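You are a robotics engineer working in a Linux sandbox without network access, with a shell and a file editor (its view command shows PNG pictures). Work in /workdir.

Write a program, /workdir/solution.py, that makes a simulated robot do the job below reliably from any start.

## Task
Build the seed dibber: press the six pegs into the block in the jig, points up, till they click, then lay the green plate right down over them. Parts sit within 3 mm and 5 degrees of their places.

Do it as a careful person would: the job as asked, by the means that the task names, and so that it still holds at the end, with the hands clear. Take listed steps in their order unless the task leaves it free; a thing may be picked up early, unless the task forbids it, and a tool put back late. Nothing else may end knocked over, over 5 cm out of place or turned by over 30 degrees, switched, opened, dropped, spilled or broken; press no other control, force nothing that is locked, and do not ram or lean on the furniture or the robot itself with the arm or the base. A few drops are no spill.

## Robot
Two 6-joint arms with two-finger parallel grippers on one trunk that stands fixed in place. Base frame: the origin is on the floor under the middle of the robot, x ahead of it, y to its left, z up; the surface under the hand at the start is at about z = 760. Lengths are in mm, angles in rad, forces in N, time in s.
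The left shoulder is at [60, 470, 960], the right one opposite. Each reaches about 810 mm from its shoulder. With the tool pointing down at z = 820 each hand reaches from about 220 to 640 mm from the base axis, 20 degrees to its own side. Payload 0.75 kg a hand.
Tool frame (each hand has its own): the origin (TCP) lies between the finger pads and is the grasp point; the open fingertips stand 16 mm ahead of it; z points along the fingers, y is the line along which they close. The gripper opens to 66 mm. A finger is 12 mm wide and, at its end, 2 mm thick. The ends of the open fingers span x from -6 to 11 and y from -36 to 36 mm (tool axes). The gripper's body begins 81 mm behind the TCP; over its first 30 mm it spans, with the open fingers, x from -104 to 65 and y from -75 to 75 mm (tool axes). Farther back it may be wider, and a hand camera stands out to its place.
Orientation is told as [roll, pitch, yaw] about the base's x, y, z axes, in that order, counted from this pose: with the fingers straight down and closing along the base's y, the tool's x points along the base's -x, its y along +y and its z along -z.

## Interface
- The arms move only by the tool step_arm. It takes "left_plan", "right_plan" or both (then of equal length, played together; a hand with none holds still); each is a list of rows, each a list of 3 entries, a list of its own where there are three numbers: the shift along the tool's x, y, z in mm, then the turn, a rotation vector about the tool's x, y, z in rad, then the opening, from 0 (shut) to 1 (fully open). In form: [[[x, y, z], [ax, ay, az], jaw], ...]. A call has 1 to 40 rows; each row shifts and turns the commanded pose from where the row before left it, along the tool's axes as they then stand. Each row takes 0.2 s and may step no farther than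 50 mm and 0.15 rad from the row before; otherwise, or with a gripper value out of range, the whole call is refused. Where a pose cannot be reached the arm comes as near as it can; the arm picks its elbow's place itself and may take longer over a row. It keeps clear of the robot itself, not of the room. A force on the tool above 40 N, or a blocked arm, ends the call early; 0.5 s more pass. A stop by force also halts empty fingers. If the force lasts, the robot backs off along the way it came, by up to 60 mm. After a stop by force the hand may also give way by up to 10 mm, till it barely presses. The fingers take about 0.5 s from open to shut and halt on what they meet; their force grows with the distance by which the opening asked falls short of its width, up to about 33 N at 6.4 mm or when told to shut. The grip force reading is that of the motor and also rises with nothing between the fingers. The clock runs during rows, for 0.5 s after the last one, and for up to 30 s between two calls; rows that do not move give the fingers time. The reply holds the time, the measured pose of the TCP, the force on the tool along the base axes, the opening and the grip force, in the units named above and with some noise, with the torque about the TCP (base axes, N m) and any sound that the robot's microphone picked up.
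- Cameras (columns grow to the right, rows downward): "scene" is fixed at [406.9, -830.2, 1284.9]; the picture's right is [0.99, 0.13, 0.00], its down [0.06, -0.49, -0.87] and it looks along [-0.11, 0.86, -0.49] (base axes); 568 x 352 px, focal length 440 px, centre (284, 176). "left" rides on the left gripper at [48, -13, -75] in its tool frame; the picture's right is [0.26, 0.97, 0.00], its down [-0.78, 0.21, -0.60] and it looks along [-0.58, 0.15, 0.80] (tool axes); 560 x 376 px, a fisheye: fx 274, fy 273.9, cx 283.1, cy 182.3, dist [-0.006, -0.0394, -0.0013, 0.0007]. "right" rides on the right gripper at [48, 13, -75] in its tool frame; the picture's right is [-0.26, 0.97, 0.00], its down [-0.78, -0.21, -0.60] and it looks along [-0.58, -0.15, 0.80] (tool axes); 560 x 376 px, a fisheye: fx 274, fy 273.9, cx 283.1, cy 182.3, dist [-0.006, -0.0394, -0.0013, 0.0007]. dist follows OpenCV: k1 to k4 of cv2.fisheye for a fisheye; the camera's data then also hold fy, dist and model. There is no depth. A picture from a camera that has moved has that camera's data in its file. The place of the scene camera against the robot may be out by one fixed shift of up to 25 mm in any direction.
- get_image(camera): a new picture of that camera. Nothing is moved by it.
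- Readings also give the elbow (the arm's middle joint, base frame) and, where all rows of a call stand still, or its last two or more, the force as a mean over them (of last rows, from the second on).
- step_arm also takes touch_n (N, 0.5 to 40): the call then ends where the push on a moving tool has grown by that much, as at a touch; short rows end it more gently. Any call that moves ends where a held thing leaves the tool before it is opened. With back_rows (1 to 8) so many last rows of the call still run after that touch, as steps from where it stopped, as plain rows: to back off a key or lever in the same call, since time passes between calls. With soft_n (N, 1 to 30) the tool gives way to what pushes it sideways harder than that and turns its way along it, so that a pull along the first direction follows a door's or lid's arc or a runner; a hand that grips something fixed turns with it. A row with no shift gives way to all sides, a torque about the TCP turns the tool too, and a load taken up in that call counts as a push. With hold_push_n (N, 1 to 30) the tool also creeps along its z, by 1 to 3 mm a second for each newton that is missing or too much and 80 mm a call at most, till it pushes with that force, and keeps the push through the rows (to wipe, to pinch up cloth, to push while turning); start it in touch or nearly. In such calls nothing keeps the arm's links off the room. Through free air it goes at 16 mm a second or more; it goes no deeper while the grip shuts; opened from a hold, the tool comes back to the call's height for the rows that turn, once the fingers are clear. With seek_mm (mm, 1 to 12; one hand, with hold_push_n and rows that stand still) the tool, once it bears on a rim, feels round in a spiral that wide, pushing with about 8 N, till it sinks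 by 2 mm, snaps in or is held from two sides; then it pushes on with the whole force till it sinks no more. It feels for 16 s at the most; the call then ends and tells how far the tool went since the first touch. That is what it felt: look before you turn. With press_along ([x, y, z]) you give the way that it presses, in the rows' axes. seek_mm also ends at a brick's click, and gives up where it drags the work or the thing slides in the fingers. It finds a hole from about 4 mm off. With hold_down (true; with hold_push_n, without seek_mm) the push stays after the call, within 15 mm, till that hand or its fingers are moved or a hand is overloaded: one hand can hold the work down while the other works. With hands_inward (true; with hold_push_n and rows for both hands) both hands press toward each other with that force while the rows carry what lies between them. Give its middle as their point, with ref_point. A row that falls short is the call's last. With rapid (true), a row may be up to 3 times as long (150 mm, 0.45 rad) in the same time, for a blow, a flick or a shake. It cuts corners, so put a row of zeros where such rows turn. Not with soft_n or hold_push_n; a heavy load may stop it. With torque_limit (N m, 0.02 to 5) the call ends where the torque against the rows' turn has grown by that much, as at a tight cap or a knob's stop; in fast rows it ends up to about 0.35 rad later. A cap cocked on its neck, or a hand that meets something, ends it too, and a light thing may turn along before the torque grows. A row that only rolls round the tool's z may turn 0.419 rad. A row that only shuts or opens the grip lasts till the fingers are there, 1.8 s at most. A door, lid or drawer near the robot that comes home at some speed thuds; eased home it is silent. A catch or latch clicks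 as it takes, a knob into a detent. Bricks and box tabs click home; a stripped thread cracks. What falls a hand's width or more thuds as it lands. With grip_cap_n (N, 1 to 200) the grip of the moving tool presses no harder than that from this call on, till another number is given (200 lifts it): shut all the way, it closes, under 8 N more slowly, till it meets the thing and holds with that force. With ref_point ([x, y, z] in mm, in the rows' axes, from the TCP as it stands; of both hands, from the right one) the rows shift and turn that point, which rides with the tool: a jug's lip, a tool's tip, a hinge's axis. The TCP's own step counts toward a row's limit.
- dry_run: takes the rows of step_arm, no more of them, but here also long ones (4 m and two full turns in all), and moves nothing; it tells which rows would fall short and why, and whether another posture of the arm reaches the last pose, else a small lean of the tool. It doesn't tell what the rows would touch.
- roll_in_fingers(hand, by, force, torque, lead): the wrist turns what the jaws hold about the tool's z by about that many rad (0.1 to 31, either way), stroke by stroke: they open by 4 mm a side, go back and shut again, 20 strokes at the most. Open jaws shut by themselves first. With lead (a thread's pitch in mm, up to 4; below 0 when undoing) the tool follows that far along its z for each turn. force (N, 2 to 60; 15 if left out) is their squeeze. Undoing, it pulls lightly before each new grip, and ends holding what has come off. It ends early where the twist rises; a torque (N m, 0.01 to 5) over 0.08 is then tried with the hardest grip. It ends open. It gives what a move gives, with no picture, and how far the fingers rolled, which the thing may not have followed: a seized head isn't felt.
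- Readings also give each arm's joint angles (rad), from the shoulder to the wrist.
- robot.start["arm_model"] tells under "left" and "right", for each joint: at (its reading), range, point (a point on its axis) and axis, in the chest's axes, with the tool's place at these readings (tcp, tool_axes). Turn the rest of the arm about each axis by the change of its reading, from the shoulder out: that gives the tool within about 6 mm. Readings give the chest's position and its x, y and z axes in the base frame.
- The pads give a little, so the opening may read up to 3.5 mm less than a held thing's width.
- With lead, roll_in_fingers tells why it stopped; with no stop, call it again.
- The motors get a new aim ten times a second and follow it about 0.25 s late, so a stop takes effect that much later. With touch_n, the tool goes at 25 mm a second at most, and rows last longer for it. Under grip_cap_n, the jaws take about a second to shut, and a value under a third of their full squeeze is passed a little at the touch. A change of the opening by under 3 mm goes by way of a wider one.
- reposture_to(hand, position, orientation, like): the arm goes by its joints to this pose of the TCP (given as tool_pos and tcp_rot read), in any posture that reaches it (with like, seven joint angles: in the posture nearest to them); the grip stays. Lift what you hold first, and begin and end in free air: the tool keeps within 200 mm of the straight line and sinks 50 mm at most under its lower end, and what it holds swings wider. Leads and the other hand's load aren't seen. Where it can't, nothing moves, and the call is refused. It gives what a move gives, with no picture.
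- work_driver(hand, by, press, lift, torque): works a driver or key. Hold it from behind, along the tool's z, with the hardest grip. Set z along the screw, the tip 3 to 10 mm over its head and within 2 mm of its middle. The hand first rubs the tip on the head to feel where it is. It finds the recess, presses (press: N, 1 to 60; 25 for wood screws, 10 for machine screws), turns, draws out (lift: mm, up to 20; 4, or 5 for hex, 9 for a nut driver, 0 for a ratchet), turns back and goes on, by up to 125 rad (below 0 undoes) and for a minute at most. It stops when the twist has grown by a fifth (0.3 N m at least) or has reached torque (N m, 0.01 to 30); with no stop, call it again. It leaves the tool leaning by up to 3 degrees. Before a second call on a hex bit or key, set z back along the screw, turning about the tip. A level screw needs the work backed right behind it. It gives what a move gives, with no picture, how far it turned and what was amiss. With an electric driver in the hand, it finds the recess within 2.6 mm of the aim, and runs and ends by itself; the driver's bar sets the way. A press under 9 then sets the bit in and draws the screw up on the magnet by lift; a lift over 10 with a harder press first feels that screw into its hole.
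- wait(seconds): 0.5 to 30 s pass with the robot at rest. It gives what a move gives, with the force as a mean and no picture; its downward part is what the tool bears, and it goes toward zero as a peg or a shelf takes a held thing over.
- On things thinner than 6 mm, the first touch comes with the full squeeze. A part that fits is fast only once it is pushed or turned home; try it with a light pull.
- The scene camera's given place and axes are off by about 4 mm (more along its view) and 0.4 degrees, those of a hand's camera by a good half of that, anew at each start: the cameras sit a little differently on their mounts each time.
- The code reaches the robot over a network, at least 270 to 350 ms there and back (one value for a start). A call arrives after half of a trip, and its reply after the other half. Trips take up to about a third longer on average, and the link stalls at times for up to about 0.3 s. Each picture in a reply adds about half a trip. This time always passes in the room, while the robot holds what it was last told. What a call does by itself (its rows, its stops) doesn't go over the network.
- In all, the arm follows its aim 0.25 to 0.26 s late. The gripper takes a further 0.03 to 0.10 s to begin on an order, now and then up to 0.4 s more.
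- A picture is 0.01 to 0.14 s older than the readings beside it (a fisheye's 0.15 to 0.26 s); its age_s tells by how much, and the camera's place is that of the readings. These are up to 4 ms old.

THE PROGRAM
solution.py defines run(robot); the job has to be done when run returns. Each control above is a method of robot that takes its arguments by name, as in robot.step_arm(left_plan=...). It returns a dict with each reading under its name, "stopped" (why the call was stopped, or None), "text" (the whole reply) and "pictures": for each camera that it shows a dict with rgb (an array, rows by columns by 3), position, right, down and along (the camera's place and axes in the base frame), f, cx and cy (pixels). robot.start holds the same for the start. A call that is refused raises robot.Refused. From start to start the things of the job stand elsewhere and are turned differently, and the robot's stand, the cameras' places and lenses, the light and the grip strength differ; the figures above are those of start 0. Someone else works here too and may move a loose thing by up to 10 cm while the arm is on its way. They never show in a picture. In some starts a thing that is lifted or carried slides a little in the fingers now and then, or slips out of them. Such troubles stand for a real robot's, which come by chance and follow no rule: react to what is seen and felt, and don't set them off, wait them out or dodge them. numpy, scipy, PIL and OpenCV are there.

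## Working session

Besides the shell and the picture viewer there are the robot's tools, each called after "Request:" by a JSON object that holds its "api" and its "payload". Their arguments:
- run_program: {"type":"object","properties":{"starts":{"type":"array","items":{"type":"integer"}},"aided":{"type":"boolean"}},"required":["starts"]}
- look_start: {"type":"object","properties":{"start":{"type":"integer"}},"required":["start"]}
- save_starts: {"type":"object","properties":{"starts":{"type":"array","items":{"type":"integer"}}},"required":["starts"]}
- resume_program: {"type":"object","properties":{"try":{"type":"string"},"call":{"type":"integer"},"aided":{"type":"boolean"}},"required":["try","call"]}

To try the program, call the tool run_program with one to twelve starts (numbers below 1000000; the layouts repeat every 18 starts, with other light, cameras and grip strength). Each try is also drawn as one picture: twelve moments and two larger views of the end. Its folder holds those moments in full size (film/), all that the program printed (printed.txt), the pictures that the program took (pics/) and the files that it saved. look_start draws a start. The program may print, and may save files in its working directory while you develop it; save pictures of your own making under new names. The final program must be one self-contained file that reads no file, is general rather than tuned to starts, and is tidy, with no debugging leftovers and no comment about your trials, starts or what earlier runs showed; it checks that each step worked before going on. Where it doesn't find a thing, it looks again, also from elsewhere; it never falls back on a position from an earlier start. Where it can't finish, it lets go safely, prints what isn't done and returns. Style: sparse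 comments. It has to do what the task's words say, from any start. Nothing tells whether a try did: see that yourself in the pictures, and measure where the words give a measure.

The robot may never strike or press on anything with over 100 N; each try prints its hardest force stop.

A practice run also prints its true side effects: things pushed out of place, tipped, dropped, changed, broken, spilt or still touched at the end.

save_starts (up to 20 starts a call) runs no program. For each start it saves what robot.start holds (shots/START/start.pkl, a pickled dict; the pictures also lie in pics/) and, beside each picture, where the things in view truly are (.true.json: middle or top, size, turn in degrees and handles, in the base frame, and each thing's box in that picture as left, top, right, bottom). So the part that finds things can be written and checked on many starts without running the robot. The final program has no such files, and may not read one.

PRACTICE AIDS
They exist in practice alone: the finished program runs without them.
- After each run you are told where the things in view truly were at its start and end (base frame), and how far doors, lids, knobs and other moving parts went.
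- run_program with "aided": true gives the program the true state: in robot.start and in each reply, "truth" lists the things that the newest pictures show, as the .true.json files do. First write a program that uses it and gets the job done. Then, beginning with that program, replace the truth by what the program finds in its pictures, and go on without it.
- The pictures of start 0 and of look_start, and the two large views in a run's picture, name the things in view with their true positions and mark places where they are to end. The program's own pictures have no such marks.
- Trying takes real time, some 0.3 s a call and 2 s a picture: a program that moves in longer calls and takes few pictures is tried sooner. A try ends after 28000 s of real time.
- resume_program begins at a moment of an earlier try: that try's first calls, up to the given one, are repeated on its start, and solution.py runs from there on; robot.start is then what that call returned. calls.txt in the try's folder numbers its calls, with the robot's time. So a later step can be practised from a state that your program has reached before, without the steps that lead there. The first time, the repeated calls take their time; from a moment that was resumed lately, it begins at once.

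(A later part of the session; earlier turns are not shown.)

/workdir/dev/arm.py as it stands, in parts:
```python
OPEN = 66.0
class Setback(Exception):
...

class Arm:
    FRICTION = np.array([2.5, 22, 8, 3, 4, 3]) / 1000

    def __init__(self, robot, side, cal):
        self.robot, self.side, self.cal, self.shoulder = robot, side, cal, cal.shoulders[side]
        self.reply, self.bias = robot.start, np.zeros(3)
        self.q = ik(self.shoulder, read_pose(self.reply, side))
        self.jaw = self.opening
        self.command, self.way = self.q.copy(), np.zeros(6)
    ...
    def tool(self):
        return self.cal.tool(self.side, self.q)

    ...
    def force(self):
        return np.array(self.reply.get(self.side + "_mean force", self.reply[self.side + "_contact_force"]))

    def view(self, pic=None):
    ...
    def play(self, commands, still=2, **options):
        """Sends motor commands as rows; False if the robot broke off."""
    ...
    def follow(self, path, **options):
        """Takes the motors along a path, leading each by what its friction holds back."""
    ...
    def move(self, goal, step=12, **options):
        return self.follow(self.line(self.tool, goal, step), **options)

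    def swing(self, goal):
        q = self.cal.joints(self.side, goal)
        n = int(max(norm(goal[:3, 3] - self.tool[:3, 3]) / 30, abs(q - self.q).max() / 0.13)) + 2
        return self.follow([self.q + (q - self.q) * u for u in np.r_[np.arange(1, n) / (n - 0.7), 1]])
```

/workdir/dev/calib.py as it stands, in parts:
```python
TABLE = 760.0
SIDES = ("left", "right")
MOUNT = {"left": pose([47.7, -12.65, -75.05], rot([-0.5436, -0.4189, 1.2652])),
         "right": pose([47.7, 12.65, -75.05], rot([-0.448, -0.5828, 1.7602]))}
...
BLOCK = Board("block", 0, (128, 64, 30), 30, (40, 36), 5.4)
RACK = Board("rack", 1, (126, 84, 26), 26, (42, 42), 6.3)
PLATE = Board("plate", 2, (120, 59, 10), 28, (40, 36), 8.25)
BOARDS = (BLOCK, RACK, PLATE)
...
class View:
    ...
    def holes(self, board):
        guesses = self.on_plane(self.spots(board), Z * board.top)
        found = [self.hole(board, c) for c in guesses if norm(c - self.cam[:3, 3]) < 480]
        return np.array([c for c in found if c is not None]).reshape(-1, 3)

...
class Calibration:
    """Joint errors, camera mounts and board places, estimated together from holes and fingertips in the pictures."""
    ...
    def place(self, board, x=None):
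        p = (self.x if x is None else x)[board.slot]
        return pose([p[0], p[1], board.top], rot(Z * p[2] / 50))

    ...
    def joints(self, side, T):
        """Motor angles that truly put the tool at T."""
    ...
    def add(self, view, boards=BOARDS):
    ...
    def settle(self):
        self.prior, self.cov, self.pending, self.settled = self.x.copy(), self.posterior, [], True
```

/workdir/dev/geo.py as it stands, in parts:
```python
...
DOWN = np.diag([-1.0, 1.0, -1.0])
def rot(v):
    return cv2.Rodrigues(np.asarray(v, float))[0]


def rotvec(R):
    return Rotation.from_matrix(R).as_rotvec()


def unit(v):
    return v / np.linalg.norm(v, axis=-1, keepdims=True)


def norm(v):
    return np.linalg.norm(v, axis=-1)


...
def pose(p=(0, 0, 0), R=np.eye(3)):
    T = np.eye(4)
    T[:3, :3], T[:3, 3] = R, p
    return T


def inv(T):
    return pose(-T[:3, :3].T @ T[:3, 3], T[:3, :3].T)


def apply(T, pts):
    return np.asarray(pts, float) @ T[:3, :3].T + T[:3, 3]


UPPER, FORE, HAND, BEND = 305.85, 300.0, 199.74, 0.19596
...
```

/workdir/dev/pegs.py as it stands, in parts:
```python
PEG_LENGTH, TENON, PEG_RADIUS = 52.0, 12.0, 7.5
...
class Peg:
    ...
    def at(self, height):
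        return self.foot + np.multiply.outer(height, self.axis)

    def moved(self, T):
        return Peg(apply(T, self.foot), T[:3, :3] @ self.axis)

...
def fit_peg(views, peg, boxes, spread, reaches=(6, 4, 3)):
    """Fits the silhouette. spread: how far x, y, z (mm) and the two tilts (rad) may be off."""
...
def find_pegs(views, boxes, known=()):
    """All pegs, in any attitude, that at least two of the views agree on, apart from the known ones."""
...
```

Request:
{"api": "resume_program", "payload": {"try": "runs/005_start9", "call": 2}}

```text
start 9: the program ran to its end; ended at 209 s after 63 calls; force stops 0; side effects: none; picture: runs/006_start9/film.png
truly, at the start (base frame, mm): depth plate middle [451.0, -284.0, 783.0], turned -91.0 degrees; dibber peg middle [295.0, 191.0, 786.0], turned -114.0 degrees; dibber peg middle [358.0, 199.0, 786.0], turned 93.0 degrees; dibber peg middle [455.0, 215.0, 786.0], turned 42.0 degrees; dibber peg middle [324.0, 58.0, 786.0], turned -166.0 degrees; dibber peg middle [365.0, 88.0, 786.0], turned -73.0 degrees; dibber peg middle [438.0, 76.0, 786.0], turned -77.0 degrees; dibber block middle [415.0, -50.0, 778.0], turned -90.0 degrees; plate rest middle [451.0, -284.0, 769.0], turned -91.0 degrees; rubber stamp middle [550.0, -100.0, 799.0], turned -90.0 degrees; blunt pencil middle [580.0, -228.0, 763.0], turned -86.0 degrees; peg rack middle [380.0, 140.0, 773.0], turned -90.0 degrees; blunt pencil middle [610.0, -228.0, 763.0], turned -93.0 degrees; ink pad middle [555.0, -7.0, 766.0], turned 0.0 degrees; front right nail middle [680.0, -131.0, 829.0], slid to 0.0 (shut 0.0, open 20.0); shavings tray middle [600.0, -370.0, 790.0], turned -90.0 degrees
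truly, at the end (base frame, mm): depth plate middle [451.0, -284.0, 783.0], turned -91.0 degrees; dibber peg middle [295.0, 191.0, 786.0], turned -114.0 degrees; dibber peg middle [358.0, 199.0, 786.0], turned 93.0 degrees; dibber peg middle [455.0, 215.0, 786.0], turned 42.0 degrees; dibber peg middle [324.0, 58.0, 786.0], turned -166.0 degrees; dibber peg middle [365.0, 88.0, 786.0], turned -73.0 degrees; dibber peg middle [438.0, 76.0, 786.0], turned -77.0 degrees; dibber block middle [415.0, -50.0, 778.0], turned -90.0 degrees; rubber stamp middle [550.0, -100.0, 799.0], turned -90.0 degrees; plate rest middle [451.0, -284.0, 769.0], turned -91.0 degrees; ink pad middle [555.0, -7.0, 766.0], turned 0.0 degrees; blunt pencil middle [580.0, -228.0, 763.0], turned -86.0 degrees; blunt pencil middle [610.0, -228.0, 763.0], turned -93.0 degrees; ink pad lid middle [555.0, 67.0, 762.0], turned to 180.0 degrees (shut 0.0, open 180.0); peg rack middle [380.0, 140.0, 773.0], turned -90.0 degrees; front right nail middle [680.0, -131.0, 829.0], slid to 0.0 (shut 0.0, open 20.0)
truly, parts that move: front right nail slides from 0 (shut) to 20 (open) mm: 0 at the start, 0 to 0 on the way, 0 at the end; ink pad lid turns from 0 (shut) to 180 (open) degrees: 180 at the start, 180 to 180 on the way, 180 at the end
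still [0.18 0.25 0.74 0.97 1.39 0.  ] [0.45 1.21 0.76 0.61 0.96 0.69] diff [0.1  0.06 0.08 0.49 0.64 0.  ]
trans [0.42 0.59 0.78 1.32 1.27 0.  ] [0.47 0.45 3.04 0.69 1.91 0.65] diff [0.47 0.49 0.67 1.31 1.36 0.  ]
tiny [0.24 0.26 0.41 0.87 0.97 0.  ] [0.28 0.53 1.54 0.51 1.31 0.47] diff [0.22 0.25 0.42 0.76 0.76 0.  ]
rot [0.55 0.42 0.85 1.56 1.85 1.32] [0.34 0.59 3.41 0.62 3.5  1.7 ] diff [0.61 0.49 1.12 1.4  1.76 1.33]
trans+6 [0.35 0.43 0.48 0.97 1.41 0.66] [0.33 0.4  1.93 0.43 1.1  0.31] diff [0.25 0.24 0.35 0.9  0.99 0.49]
rot+6 [0.32 0.42 0.58 0.83 0.99 3.08] [0.32 0.56 2.6  0.38 2.18 3.01] diff [0.37 0.47 0.62 0.96 1.12 3.31]
slow [0.2  0.2  0.44 1.   0.97 0.  ] [0.19 0.84 0.89 0.53 1.24 0.36] diff [0.2  0.24 0.4  1.07 0.76 0.  ]
```

```bash
cd /workdir/dev; cat > exp6.py <<'E'

import pickle,sys
np.set_printoptions(precision=1,suppress=True,linewidth=200)
def attitude(azimuth, lean=0.0):
    return rot(Z * azimuth) @ rot(-Y * lean) @ DOWN
def setup(robot):
    s=robot.start; cal=Calibration({'left':np.array([60,470,960.]),'right':np.array([60,-470,960.])})
    A={h:Arm(robot,h,cal) for h in SIDES}
    return cal,A
def aim(a,target,turn,lean,dist):
    d=target-a.shoulder; R=attitude(math.atan2(d[1],d[0])+turn,lean); m=MOUNT[a.side][:3,3]
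    p=target-R@(m+dist*unit(np.array([-0.36,-m[1]/120,0.93]))); p[2]=max(p[2],TABLE+100)
    while norm(p-HAND*R[:,2]-a.shoulder)>580: p=p-5*unit(d*[1,1,0])
    return pose(p,R)
def save(name,cal,A,**kw):
    pickle.dump(dict(x=cal.x,cov=cal.cov,arms={h:{k:v for k,v in a.__dict__.items() if k not in('robot','cal')} for h,a in A.items()},**kw),open(name+'.pkl','wb'))
def load(robot,path):
    cal,A=setup(robot); d=pickle.load(open(path,'rb')); cal.x=d['x'];cal.prior=cal.x.copy();cal.cov=d['cov'];cal.settled=True;cal.known=set(BOARDS)
    for h in A: A[h].__dict__.update(d['arms'][h])
    return cal,A,d
def run(robot):
    cal,A=setup(robot); L,R=A['left'],A['right']
    for a in (R,L): cal.add(a.view(robot.start['pictures'][a.side]))
    B,K=cal.place(BLOCK)[:3,3],cal.place(RACK)[:3,3]
    R.swing(pose([330,-400,980],DOWN))
    for t in ((K,1.9,-0.2,230),(K,0.8,0,220),(K,0,0.5,230),(B,0,0.3,260),(K,-0.8,-0.1,220),(K,-1.9,0.1,220)):
        L.swing(aim(L,*t)); cal.add(L.view())
    L.swing(pose([330,300,980],attitude(-1)))
    for t in ((B,-1.5,0,190),(B,-0.3,-0.4,190),(B,0,0.5,200),(K,0,0.3,240),(K,0.9,0.1,240),(B,2,0,190)):
        R.swing(aim(R,*t)); cal.add(R.view())
    V=cal.pending; print([len(v.marks) for v in V]); cal.settle(); print(cal.x)
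    boxes=[(cal.place(b),b.size) for b in BOARDS]
    pegs=find_pegs(V,boxes); print([p.foot for p in pegs])
    peg=min(pegs,key=lambda p:norm(p.foot-R.shoulder)); peg=Peg([*peg.at(22)[:2],TABLE])
    Q=attitude(0.9)
    def goal(peg): return pose(peg.at(24)-Q@[2,0,10],Q)
    R.jaw=40; R.swing(pose(Z*70)@goal(peg)); R.move(pose(Z*40)@goal(peg),5)
    L.swing(aim(L,peg.at(20),0,0.8,170))
    for z in (40,0,0):
        R.move(pose(Z*z)@goal(peg),4); v=R.view(); cal.add(v); peg=fit_peg([v],peg,boxes,(3,3,.01,1e-4,1e-4)); print(z,peg.foot,peg.support,peg.share,apply(inv(v.tool),peg.at(24)))
    L.view()
    R.jaw=0; R.play([],6); print(R.reply['text'])
    R.view();L.view()
    R.move(pose(Z*30)@R.tool,5); V=[R.view(),L.view()]
    for v in V: cal.add(v)
    held=fit_peg(V,Peg(peg.foot+30*Z),boxes,(3,3,3,.1,.1)); h=held.moved(inv(V[0].tool)); print(h.at(24),h.axis*57.3,held.support,held.share,held.doubt*10,R.opening)
    save('s1',cal,A,held=(h.foot,h.axis))
E
cat geo.py calib.py pegs.py arm.py exp6.py > ../solution.py
cat > mont.py <<'E'
import sys,glob
from PIL import Image,ImageDraw
d=sorted(glob.glob(f'/workdir/runs/{sys.argv[1]}*'))[-1]
F=sorted(glob.glob(d+'/pics/*.png')); sel=eval('F['+sys.argv[2]+']') if ':' in sys.argv[2] else [f for n in sys.argv[2].split(',') for f in F if f.split('/')[-1].startswith('%03d'%int(n))]
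box=tuple(map(int,sys.argv[3].split(','))) if len(sys.argv)>3 else (0,0,560,376); z=float(sys.argv[4]) if len(sys.argv)>4 else 1
w,h=int((box[2]-box[0])*z),int((box[3]-box[1])*z); c=min(len(sel),max(1,1700//w))
W=Image.new('RGB',(w*c,h*((len(sel)+c-1)//c)))
for i,f in enumerate(sel):
    m=Image.open(f).convert('RGB').crop(box).resize((w,h),Image.BICUBIC).point(lambda v:255*(v/255)**0.75); ImageDraw.Draw(m).text((3,3),f.split('/')[-1],fill=(255,0,0)); W.paste(m,(w*(i%c),h*(i//c)))
W.save('/workdir/pics/m1.png')
E
```

```text
(no output)
```

Request:
{"api": "run_program", "payload": {"starts": [11]}}

```text
start 11: the program ran to its end; ended at 87 s after 42 calls; force stops 0; side effects: dib peg4 is still touched; picture: runs/007_start11/film.png
truly, at the start (base frame, mm): depth plate middle [313.0, -223.0, 783.0], turned -103.0 degrees; dibber peg middle [243.0, 92.0, 786.0], turned 72.0 degrees; dibber peg middle [376.0, 120.0, 800.0], turned -79.0 degrees; dibber peg middle [418.0, 128.0, 800.0], turned -79.0 degrees; dibber peg middle [331.0, 14.0, 786.0], turned -96.0 degrees; dibber peg middle [358.0, -24.0, 786.0], turned 30.0 degrees; dibber peg middle [414.0, 17.0, 786.0], turned 84.0 degrees; peg rack middle [380.0, 99.0, 773.0], turned -79.0 degrees; dibber block middle [415.0, -100.0, 778.0], turned -90.0 degrees; ink pad lid middle [555.0, 17.0, 762.0], turned to 180.0 degrees (shut 0.0, open 180.0); mount board card middle [565.0, 140.0, 761.0], turned -87.0 degrees; ink pad middle [555.0, -57.0, 766.0], turned 0.0 degrees; plate rest middle [313.0, -223.0, 769.0], turned -103.0 degrees; rubber stamp middle [550.0, -150.0, 799.0], turned -90.0 degrees; front bottom slat middle [680.0, -60.0, 813.0], turned -90.0 degrees
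truly, at the end (base frame, mm): depth plate middle [313.0, -223.0, 783.0], turned -103.0 degrees; dibber peg middle [243.0, 92.0, 786.0], turned 72.0 degrees; dibber peg middle [376.0, 120.0, 800.0], turned -79.0 degrees; dibber peg middle [418.0, 128.0, 800.0], turned -79.0 degrees; dibber peg middle [331.0, 14.0, 786.0], turned -96.0 degrees; dibber peg middle [359.0, -32.0, 802.0], turned 30.0 degrees; dibber peg middle [414.0, 17.0, 786.0], turned 84.0 degrees; dibber block middle [415.0, -100.0, 778.0], turned -90.0 degrees; peg rack middle [380.0, 99.0, 773.0], turned -79.0 degrees; plate rest middle [313.0, -223.0, 769.0], turned -103.0 degrees; ink pad middle [555.0, -57.0, 766.0], turned 0.0 degrees; ink pad lid middle [555.0, 17.0, 762.0], turned to 180.0 degrees (shut 0.0, open 180.0); mount board card middle [565.0, 140.0, 761.0], turned -87.0 degrees; rubber stamp middle [550.0, -150.0, 799.0], turned -90.0 degrees; front bottom slat middle [680.0, -60.0, 813.0], turned -90.0 degrees; blunt pencil middle [580.0, -278.0, 763.0], turned -86.0 degrees
truly, parts that move: ink pad lid turns from 0 (shut) to 180 (open) degrees: 180 at the start, 180 to 180 on the way, 180 at the end; front left nail slides from 0 (shut) to 20 (open) mm: 0 at the start, 0 to 0 on the way, 0 at the end; front right nail slides from 0 (shut) to 20 (open) mm: 0 at the start, 0 to 0 on the way, 0 at the end
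[6, 4, 4, 4, 3, 0, 4, 4, 4, 3, 6, 7, 4, 7]
[ 417.7 -102.4  -79.2  385.8   97.7    8.8  314.3 -225.5   66.    -1.9   -8.3    8.   -23.3  -49.6  -21.4    0.     1.2    0.6   -2.1    3.1    0.     1.7    1.4    1.8    0.9   -3.9    0.3    0.9
   -2.6   -1.    -0.9    0.3   -0.4    0.1    2.2    4.6    1.8    1.2    2.7   -0.1  -12.2   -9.4   14.3   16.3   -4.3    7.2    0.     1.1   -0.     2.     4.3    0.    -1.2    1.2   -2.3   -1.4
    0.2    1.4   -3.2   -2.5   -6.     0.7   -2.     2.7    0.6   -0.1   -7.7    1.     2.3    4.3    0.2]
[array([335. ,  13.2, 759.7]), array([247.8,  92.7, 759.9]), array([423.5, 125.9, 774. ]), array([361.5, -25.4, 759.5]), array([382.2, 118.5, 773.6]), array([418. ,  14.8, 760.2])]
40 [361.9 -24.9 760. ] 52 0.8253968253968254 [-13.3   0.6  26.4]
0 [361.8 -24.6 760. ] 44 0.6666666666666666 [-3.5 -0.4  9.9]
0 [361.9 -24.4 760. ] 45 0.6818181818181818 [-3.3 -0.2  9.6]
time: 82.2
left_tool_pos: [454.7, 97.4, 937.3]
left_tcp_rot: [0.327, -1.065, -1.005]
left_contact_force: [0.6, -0.8, -0.1]
left_mean force: [0.93, -0.94, 0.02]
left_wrist_torque: [0.03, 0.05, 0.01]
left_grip_width: 65.9
left_grasp_force: 0.0
left_joint angles: [0.815, 0.295, 0.0, 2.009, -2.566, 0.295, 2.492]
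left_elbow: [161.2, 365.5, 1230.5]
right_tool_pos: [359.9, -25.3, 791.5]
right_tcp_rot: [-0.019, 0.012, 0.935]
right_contact_force: [-0.8, -0.4, 0.7]
right_mean force: [-1.24, -1.55, 2.04]
right_wrist_torque: [-0.13, 0.1, 0.0]
right_grip_width: 13.7
right_grasp_force: 24.9
right_joint angles: [0.984, 0.852, 0.0, 1.136, -0.021, 1.168, 0.058]
right_elbow: [208.7, -244.7, 1111.0]
right joints allow a turn about the tool's z of: [2.967, -2.967]
chest position: [0.0, 0.1, 960.2]
chest axes: [[1.0, 0.0, 0.0], [0.0, 1.0, 0.0], [0.0, 0.0, 1.0]]
stops so far: 1
[-4.9  3.7 -5.5] [  2.2  -2.4 -57.2] 4 0.08695652173913043 [17.7 16.3 21.9  0.6  0.5] 13.6
```

```bash
cd /workdir/dev; python3 mont.py 007 -8: 130,30,430,270 1.4
```

```text
(no output)
```

View /workdir/pics/m1.png

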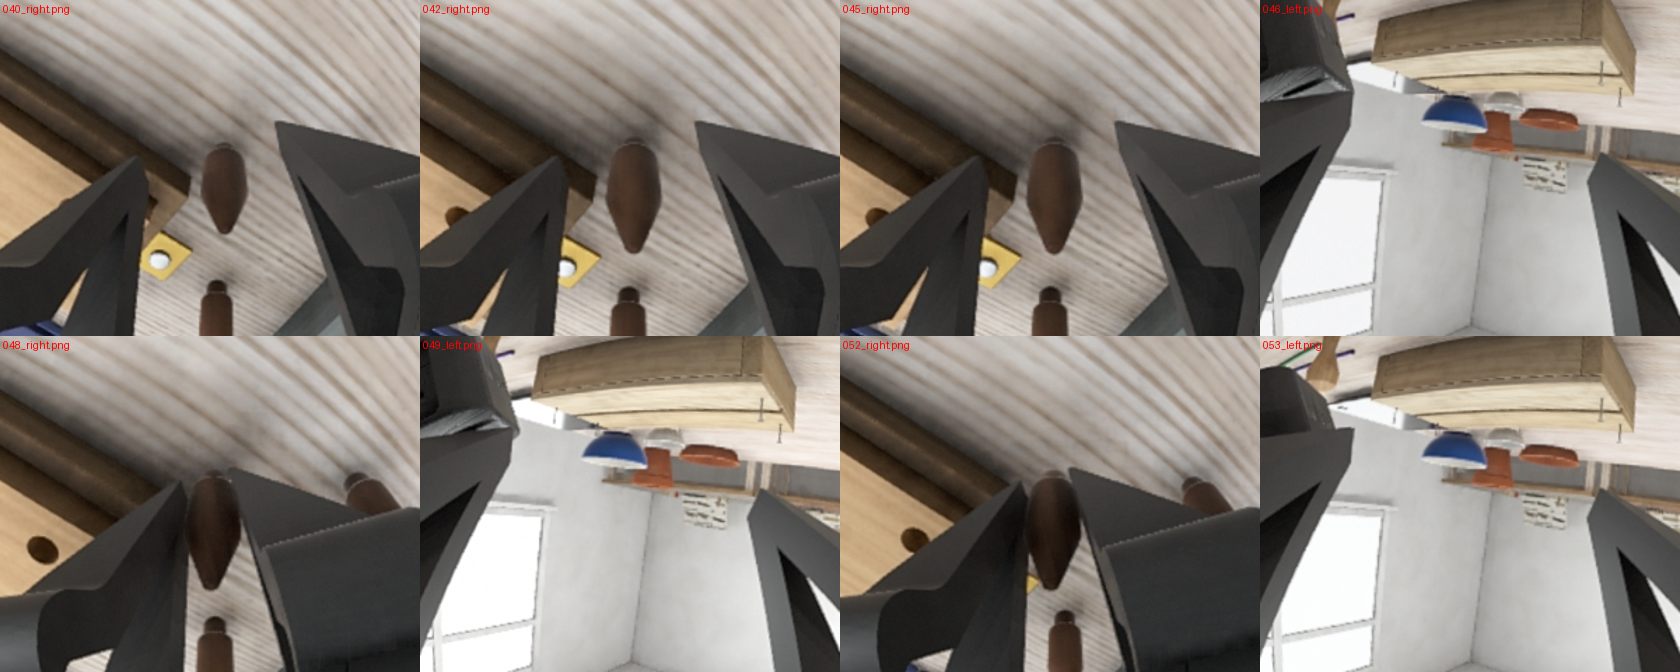

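```bash
cd /workdir/dev; python3 - <<'E'
s=open('exp6.py').read()
s=s.replace("    L.swing(aim(L,peg.at(20),0,0.8,170))\n","").replace("    L.view()\n","").replace("R.view();L.view()","R.view()").replace("V=[R.view(),L.view()]","V=[R.view()]").replace("; print(R.reply['text'])","; h0=peg.moved(inv(R.tool)); print(h0.at(24),h0.axis*57.3)").replace("; print(cal.x)","")
s=s.replace("held=(h.foot,h.axis))","""held=(h0.foot,h0.axis))
    R.move(pose(Z*70)@R.tool)
    def over(z):
        Rr=rot(np.cross(Q@h0.axis,Z))@Q
        return pose(apply(cal.place(BLOCK),BLOCK.holes[2])+Z*z-Rr@h0.foot,Rr)
    def rep(t): print(t,R.tool[:3,3]-over(0)[:3,3],np.degrees(rotvec(R.tool[:3,:3]@over(0)[:3,:3].T)),R.force,R.opening,[l for l in R.reply['text'].split('\\n') if not l.startswith(('left','right_','chest','time','right joints'))])
    R.move(over(50)); R.move(over(10),6); cal.add(R.view()); R.move(over(3),2); cal.add(R.view()); rep(3)
    save('s2',cal,A,held=(h0.foot,h0.axis))
    q=cal.joints('right',over(3)); off=R.command-q
    for z in range(0,-34,-3):
        ok=R.play([cal.joints('right',over(z+d))+off for d in (2,1,0)]); rep(z)
        if not ok or R.force[2]>30: break
    R.view()""")
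open('exp6.py','w').write(s)
E
cat geo.py calib.py pegs.py arm.py exp6.py > ../solution.py
```

```text
(no output)
```

Request:
{"api": "run_program", "payload": {"starts": [11]}}

```text
start 11: the program crashed; ended at 89 s after 38 calls; force stops 0; side effects: dib peg0 is still touched; picture: runs/008_start11/film.png
truly, at the start (base frame, mm): depth plate middle [313.0, -223.0, 783.0], turned -103.0 degrees; dibber peg middle [243.0, 92.0, 786.0], turned 72.0 degrees; dibber peg middle [376.0, 120.0, 800.0], turned -79.0 degrees; dibber peg middle [418.0, 128.0, 800.0], turned -79.0 degrees; dibber peg middle [331.0, 14.0, 786.0], turned -96.0 degrees; dibber peg middle [358.0, -24.0, 786.0], turned 30.0 degrees; dibber peg middle [414.0, 17.0, 786.0], turned 84.0 degrees; peg rack middle [380.0, 99.0, 773.0], turned -79.0 degrees; dibber block middle [415.0, -100.0, 778.0], turned -90.0 degrees; ink pad lid middle [555.0, 17.0, 762.0], turned to 180.0 degrees (shut 0.0, open 180.0); mount board card middle [565.0, 140.0, 761.0], turned -87.0 degrees; ink pad middle [555.0, -57.0, 766.0], turned 0.0 degrees; plate rest middle [313.0, -223.0, 769.0], turned -103.0 degrees; rubber stamp middle [550.0, -150.0, 799.0], turned -90.0 degrees; front bottom slat middle [680.0, -60.0, 813.0], turned -90.0 degrees
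truly, at the end (base frame, mm): depth plate middle [313.0, -223.0, 783.0], turned -103.0 degrees; dibber peg middle [243.0, 92.0, 808.0], turned 71.0 degrees; dibber peg middle [376.0, 120.0, 800.0], turned -79.0 degrees; dibber peg middle [418.0, 128.0, 800.0], turned -79.0 degrees; dibber peg middle [331.0, 14.0, 786.0], turned -96.0 degrees; dibber peg middle [358.0, -24.0, 786.0], turned 30.0 degrees; dibber peg middle [414.0, 17.0, 786.0], turned 84.0 degrees; peg rack middle [380.0, 99.0, 773.0], turned -79.0 degrees; dibber block middle [415.0, -100.0, 778.0], turned -90.0 degrees; ink pad lid middle [555.0, 17.0, 762.0], turned to 180.0 degrees (shut 0.0, open 180.0); mount board card middle [565.0, 140.0, 761.0], turned -87.0 degrees; plate rest middle [313.0, -223.0, 769.0], turned -103.0 degrees; ink pad middle [555.0, -57.0, 766.0], turned 0.0 degrees; scribbled paper sheet middle [619.0, 416.0, 760.0], its own corners [[539.0, 516.0, 760.0], [551.0, 307.0, 760.0], [699.0, 315.0, 760.0], [687.0, 525.0, 760.0]], 100% lying open; rubber stamp middle [550.0, -150.0, 799.0], turned -90.0 degrees
truly, parts that move: ink pad lid turns from 0 (shut) to 180 (open) degrees: 180 at the start, 180 to 180 on the way, 180 at the end; front left nail slides from 0 (shut) to 20 (open) mm: 0 at the start, 0 to 0 on the way, 0 at the end; front right nail slides from 0 (shut) to 20 (open) mm: 0 at the start, 0 to 0 on the way, 0 at the end
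[6, 0, 0, 0, 0, 0, 0, 0, 5, 3, 6, 7, 4, 7]
[array([416.1, 138.3, 767.6]), array([239.2,  95.5, 759.6])]
40 [239.8  95.2 760. ] 54 0.9818181818181818 [-0.2 -0.  54.2]
0 [239.9  95.4 760. ] 56 0.9824561403508771 [10.7 -2.6 33.5]
0 [240.   95.3 760. ] 52 0.8253968253968254 [ 5.8 -0.9 16.5]
[ 4.5  0.4 15.8] [ -0.6   0.1 -57.3]
[ 6.  -0.1 13.7] [ -0.5  -0.1 -57.3] 33 0.6470588235294118 [3.5 2.3 8.4 0.1 0.2] 13.4
Traceback (most recent call last):
  File "solution.py", line 751, in run
    R.move(pose(Z*70)@R.tool)
    ~~~~~~^^^^^^^^^^^^^^^^^^^
  File "solution.py", line 700, in move
    return self.follow(self.line(self.tool, goal, step), **options)
                       ~~~~~~~~~^^^^^^^^^^^^^^^^^^^^^^^
  File "solution.py", line 696, in line
    raise Setback("a pose is out of reach")
<run_path>.Setback: a pose is out of reach
```

```bash
cd /workdir/dev; python3 mont.py 008 -6: 160,30,400,240 1.15
```

```text
(no output)
```

View /workdir/pics/m1.png

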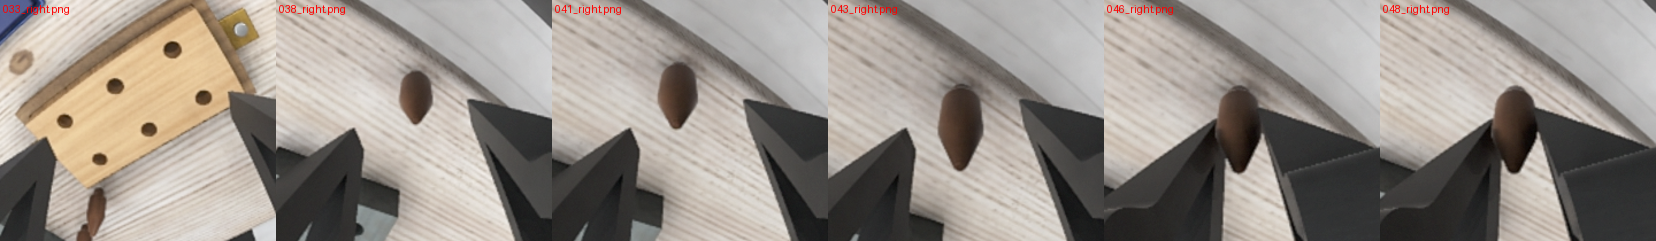

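```bash
cd /workdir/dev; python3 - <<'E'
s=open('arm.py').read()
s=s[:s.index("    def swing")]+'''    def reaches(self, T, stretch=0.45):
        q = self.cal.joints(self.side, T)
        return (q is not None and q[1] < 1.16 and q[2] - BEND > stretch and abs(q[3]) < 2.0 and 0.35 < q[4] < 2.12
                and abs(q[5]) < 2.88)

    def swing(self, goal, held=None):
        """Goes by the joints, without dipping below the lower end of the way."""
        end = self.cal.joints(self.side, goal)
        body = hand_points(self.jaw, held)
        floor = min(apply(T, body)[:, 2].min() for T in (self.tool, goal))
        n = int(max(norm(goal[:3, 3] - self.tool[:3, 3]) / 30, abs(end - self.q).max() / 0.13)) + 2
        path = []
        for u in np.r_[np.arange(1, n) / (n - 0.7), 1]:
            q = self.q + (end - self.q) * u
            T = self.cal.tool(self.side, q)
            T = raised(T, max(0, floor - apply(T, body)[:, 2].min()))
            path.append(self.cal.joints(self.side, T) if self.reaches(T, 0.2) else q)
        if not self.follow(path):
            raise Setback("the %s arm was stopped on its way" % self.side)
'''
s=s.replace('''class Arm:''','''def attitude(azimuth, lean=0.0):
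    """Tool axes with the camera facing along azimuth and the fingers leaning that way."""
    return rot(Z * azimuth) @ rot(-Y * lean) @ DOWN


def raised(T, height):
    return pose(Z * height) @ T


def box_points(xs, ys, zs, gap):
    spans = [np.linspace(a, b, int((b - a) / gap) + 2) for a, b in (xs, ys, zs)]
    return np.stack(np.meshgrid(*spans), -1).reshape(-1, 3)


FINGER = np.vstack([box_points((-3 - 0.36 * h, 9 + 0.37 * h), (0, 2.5 + 0.36 * h), (16 - h, 16 - h), 7)[::2]
                    for h in range(0, 66, 5)])
BODY = np.vstack([box_points((-22, 24), (-75, 75), (-105, -75), 14), box_points((38, 65), (-24, 24), (-98, -68), 12),
                  box_points((-108, -60), (-22, 22), (-125, -92), 12),
                  box_points((-40, 40), (-35, 35), (-220, -110), 25)])


def hand_points(opening, held=None):
    finger = FINGER + Y * max(opening, 2 * PEG_RADIUS) / 2
    return np.vstack([finger, finger * [1, -1, 1], BODY] + ([] if held is None else [held]))


class Arm:''')
open('arm.py','w').write(s)
E
cat > job0.py <<'E'


SAFE_HEIGHT = TABLE + 84


class Bench:
    """What is known of the things on the table, and the ways to look at them."""

    def __init__(self, robot):
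        start = robot.start
        chest = np.round(start["chest position"])
        self.cal = Calibration({s: chest + start["arm_model"][s]["point"][1] for s in SIDES})
        self.left, self.right = self.arms = [Arm(robot, side, self.cal) for side in SIDES]
        self.robot, self.pegs, self.parked = robot, [], set()

    @property
    def boxes(self):
        return [(self.cal.place(b), b.size) for b in BOARDS if b in self.cal.known]

    def middle(self, board):
        return self.cal.place(board)[:3, 3]

    def holes(self, board):
        return apply(self.cal.place(board), board.holes)

    def above(self, T, opening, held=None):
        return raised(T, max(0, SAFE_HEIGHT - apply(T, hand_points(opening, held))[:, 2].min()))

    def rise(self, arm, held=None):
        goal = self.above(arm.tool, arm.jaw, held)
        if goal[2, 3] > arm.tool[2, 3] + 3:
            arm.move(arm.within_reach(goal, 0.2))

    def park(self, arm):
        if arm not in self.parked:
            self.rise(arm)
            outward = np.sign(arm.shoulder[1])
            arm.swing(pose(arm.shoulder + [270, 40 * outward, 30], attitude(0)))
            self.parked.add(arm)

    def travel(self, arm, goal, held=None):
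        self.park(self.left if arm is self.right else self.right)
        self.parked.discard(arm)
        self.rise(arm, held)
        arm.swing(goal, held)

    def snap(self, arm, boards=BOARDS):
        view = arm.view()
        self.cal.add(view, boards)
        return view

    def look(self, arm, target, turn, lean, distance):
        R, eye = attitude(arm.bearing(target) + turn, lean), MOUNT[arm.side][:3, 3]
        sight = unit(np.array([-0.36, -eye[1] / 120, 0.93]))
        arm.jaw = OPEN
        self.travel(arm, arm.within_reach(self.above(pose(target - R @ (eye + distance * sight), R), OPEN), 0.5))
        return self.snap(arm)

    def search(self, board):
        spots = [(self.right, 400, -120), (self.left, 400, 80), (self.right, 380, -330), (self.left, 380, 220),
                 (self.right, 300, -200), (self.left, 300, 50), (self.right, 500, -220), (self.right, 400, -480)]
        spots.sort(key=lambda spot: (spot[0] is self.left) != (board is RACK))
        for turn, (arm, x, y) in itertools.product((0, 0.8), spots):
            if board not in self.cal.known:
                self.look(arm, np.array([x, y, board.top]), turn, 0.1, 270)
        if board not in self.cal.known:
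            raise Setback("the %s was not found" % board.name)

    def survey(self):
        for arm in (self.right, self.left):
            self.cal.add(arm.view(self.robot.start["pictures"][arm.side]))
        self.search(BLOCK)
        self.search(RACK)
        for board, *how in ((RACK, 1.9, -0.2, 230), (RACK, 0.8, 0, 220), (RACK, 0, 0.45, 230), (BLOCK, 0, 0.3, 260),
                            (RACK, -0.8, -0.1, 220), (RACK, -1.9, 0.1, 220)):
            self.look(self.left, self.middle(board), *how)
        for board, *how in ((BLOCK, -1.5, 0, 190), (BLOCK, -0.3, -0.35, 190), (BLOCK, 0, 0.45, 200),
                            (RACK, 0, 0.3, 240), (RACK, 0.9, 0.1, 240), (BLOCK, 2.0, 0, 190)):
            self.look(self.right, self.middle(board), *how)
        self.search(PLATE)
        views = self.cal.pending
        self.cal.settle()
        self.pegs = find_pegs(views, self.boxes)
E
python3 - <<'E'
s=open('arm.py').read()
s=s.replace("    def swing(",'''    def bearing(self, point):
        return math.atan2(*(point - self.shoulder)[1::-1])

    def within_reach(self, T, stretch):
        inward = -rot(Z * self.bearing(T[:3, 3]))[:, 0]
        for d in range(0, 400, 4):
            if self.reaches(pose(inward * d) @ T, stretch):
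                return pose(inward * d) @ T
        raise Setback("a pose is out of reach")

    def swing(''')
open('arm.py','w').write(s)
E
cat > devtools.py <<'E'

import pickle,sys
np.set_printoptions(precision=1,suppress=True,linewidth=200)
def save(name,J,**kw):
    pickle.dump(dict(x=J.cal.x,cov=J.cal.cov,arms=[{k:v for k,v in a.__dict__.items() if k not in('robot','cal')} for a in J.arms],pegs=[(p.foot,p.axis) for p in J.pegs],model=J.robot.start['arm_model'],parked=[a in J.parked for a in J.arms],**kw),open(name+'.pkl','wb'))
    print('saved',name,J.right.reply['time'],J.left.reply['time'])
def load(robot,path,cls):
    d=pickle.load(open(path,'rb')); robot.start=dict(d['arms'][1]['reply'],arm_model=d['model']); J=cls(robot); cal=J.cal
    cal.x=d['x'];cal.prior=cal.x.copy();cal.cov=d['cov'];cal.settled=True;cal.known=set(BOARDS)
    for a,s in zip(J.arms,d['arms']): a.__dict__.update(s)
    J.pegs=[Peg(*p) for p in d['pegs']]; J.parked={a for a,p in zip(J.arms,d['parked']) if p}
    return J,d
def said(r): return [l for l in r['text'].split('\n') if not l.startswith(('left_','right_','chest','time','right joints','left joints'))]
E
cat > exp6.py <<'E'
def run(robot):
    J=Bench(robot); J.survey(); cal,R,boxes=J.cal,J.right,J.boxes; print([p.foot for p in J.pegs])
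    save('s0',J)
    peg=min(J.pegs,key=lambda p:norm(p.foot-R.shoulder)); peg=Peg([*peg.at(22)[:2],TABLE])
    Q=attitude(0.9)
    def goal(peg): return pose(peg.at(24)-Q@[2,0,10],Q)
    R.jaw=40; R.swing(pose(Z*70)@goal(peg))
    for z in (30,0):
        R.move(pose(Z*z)@goal(peg),4); v=R.view(); cal.add(v); peg=fit_peg([v],peg,boxes,(3,3,.01,1e-4,1e-4)); print(z,peg.foot,peg.support,peg.share,apply(inv(v.tool),peg.at(24)))
    R.jaw=0; R.play([],6); h0=peg.moved(inv(R.tool)); print(h0.at(24),h0.axis*57.3,said(R.reply))
    R.view()
    R.move(pose(Z*90)@R.tool,8); V=[R.view()]
    held=fit_peg(V,h0.moved(V[0].tool),boxes,(3,3,3,.1,.1)); h=held.moved(inv(V[0].tool)); print(h.at(24),h.axis*57.3,held.support,held.share,held.doubt*10,R.opening)
    def over(z):
        Rr=rot(np.cross(Q@h0.axis,Z))@Q
        return pose(J.holes(BLOCK)[2]+Z*z-Rr@h0.foot,Rr)
    def rep(t): print(t,R.tool[:3,3]-over(0)[:3,3],np.degrees(rotvec(R.tool[:3,:3]@over(0)[:3,:3].T)),R.force,R.opening,said(R.reply))
    R.move(over(55)); R.move(over(10),6); cal.add(R.view()); R.move(over(3),2); cal.add(R.view()); rep(3)
    save('s2',J,held=(h0.foot,h0.axis))
    q=cal.joints('right',over(3)); off=R.command-q
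    for z in range(0,-37,-3):
        ok=R.play([cal.joints('right',over(z+d))+off for d in (2,1,0)]); rep(z)
        if not ok or R.force[2]>30: break
    R.view()
E
cat geo.py calib.py pegs.py arm.py job0.py devtools.py exp6.py > ../solution.py
```

```text
(no output)
```

Request:
{"api": "run_program", "payload": {"starts": [11]}}

```text
start 11: the program crashed; ended at 84 s after 33 calls; force stops 0; side effects: dib peg0 is still touched; picture: runs/009_start11/film.png
truly, at the start (base frame, mm): depth plate middle [313.0, -223.0, 783.0], turned -103.0 degrees; dibber peg middle [243.0, 92.0, 786.0], turned 72.0 degrees; dibber peg middle [376.0, 120.0, 800.0], turned -79.0 degrees; dibber peg middle [418.0, 128.0, 800.0], turned -79.0 degrees; dibber peg middle [331.0, 14.0, 786.0], turned -96.0 degrees; dibber peg middle [358.0, -24.0, 786.0], turned 30.0 degrees; dibber peg middle [414.0, 17.0, 786.0], turned 84.0 degrees; peg rack middle [380.0, 99.0, 773.0], turned -79.0 degrees; dibber block middle [415.0, -100.0, 778.0], turned -90.0 degrees; ink pad lid middle [555.0, 17.0, 762.0], turned to 180.0 degrees (shut 0.0, open 180.0); mount board card middle [565.0, 140.0, 761.0], turned -87.0 degrees; ink pad middle [555.0, -57.0, 766.0], turned 0.0 degrees; plate rest middle [313.0, -223.0, 769.0], turned -103.0 degrees; rubber stamp middle [550.0, -150.0, 799.0], turned -90.0 degrees; front bottom slat middle [680.0, -60.0, 813.0], turned -90.0 degrees
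truly, at the end (base frame, mm): depth plate middle [313.0, -223.0, 783.0], turned -103.0 degrees; dibber peg middle [243.0, 92.0, 786.0], turned 71.0 degrees; dibber peg middle [376.0, 120.0, 800.0], turned -79.0 degrees; dibber peg middle [418.0, 128.0, 800.0], turned -79.0 degrees; dibber peg middle [331.0, 14.0, 786.0], turned -96.0 degrees; dibber peg middle [358.0, -24.0, 786.0], turned 30.0 degrees; dibber peg middle [414.0, 17.0, 786.0], turned 84.0 degrees; peg rack middle [380.0, 99.0, 773.0], turned -79.0 degrees; dibber block middle [415.0, -100.0, 778.0], turned -90.0 degrees; ink pad lid middle [555.0, 17.0, 762.0], turned to 180.0 degrees (shut 0.0, open 180.0); mount board card middle [565.0, 140.0, 761.0], turned -87.0 degrees; plate rest middle [313.0, -223.0, 769.0], turned -103.0 degrees; ink pad middle [555.0, -57.0, 766.0], turned 0.0 degrees; rubber stamp middle [550.0, -150.0, 799.0], turned -90.0 degrees; scribbled paper sheet middle [619.0, 416.0, 760.0], its own corners [[539.0, 516.0, 760.0], [551.0, 307.0, 760.0], [699.0, 315.0, 760.0], [687.0, 525.0, 760.0]], 100% lying open
truly, parts that move: ink pad lid turns from 0 (shut) to 180 (open) degrees: 180 at the start, 180 to 180 on the way, 180 at the end; front left nail slides from 0 (shut) to 20 (open) mm: 0 at the start, 0 to 0 on the way, 0 at the end; front right nail slides from 0 (shut) to 20 (open) mm: 0 at the start, 0 to 0 on the way, 0 at the end
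[array([420.1, 137.7, 768.8]), array([376.8, 132.6, 766.6]), array([236.1, 102.4, 761.1])]
saved s0 59.5 35.2
30 [239.5  95.  760. ] 59 0.9672131147540983 [ 2.1 -4.2 27.1]
0 [239.8  95.1 760. ] 49 0.765625 [ 4.3 -0.8 11. ]
[ 2.8  0.6 11.1] [  0.   -0.2 -57.3] []
Traceback (most recent call last):
  File "solution.py", line 864, in run
    R.move(pose(Z*90)@R.tool,8); V=[R.view()]
    ~~~~~~^^^^^^^^^^^^^^^^^^^^^
  File "solution.py", line 726, in move
    return self.follow(self.line(self.tool, goal, step), **options)
                       ~~~~~~~~~^^^^^^^^^^^^^^^^^^^^^^^
  File "solution.py", line 722, in line
    raise Setback("a pose is out of reach")
<run_path>.Setback: a pose is out of reach
```

```bash
cd /workdir/dev; python3 mont.py 009 -6: 160,30,400,240 1.15
```

```text
(no output)
```

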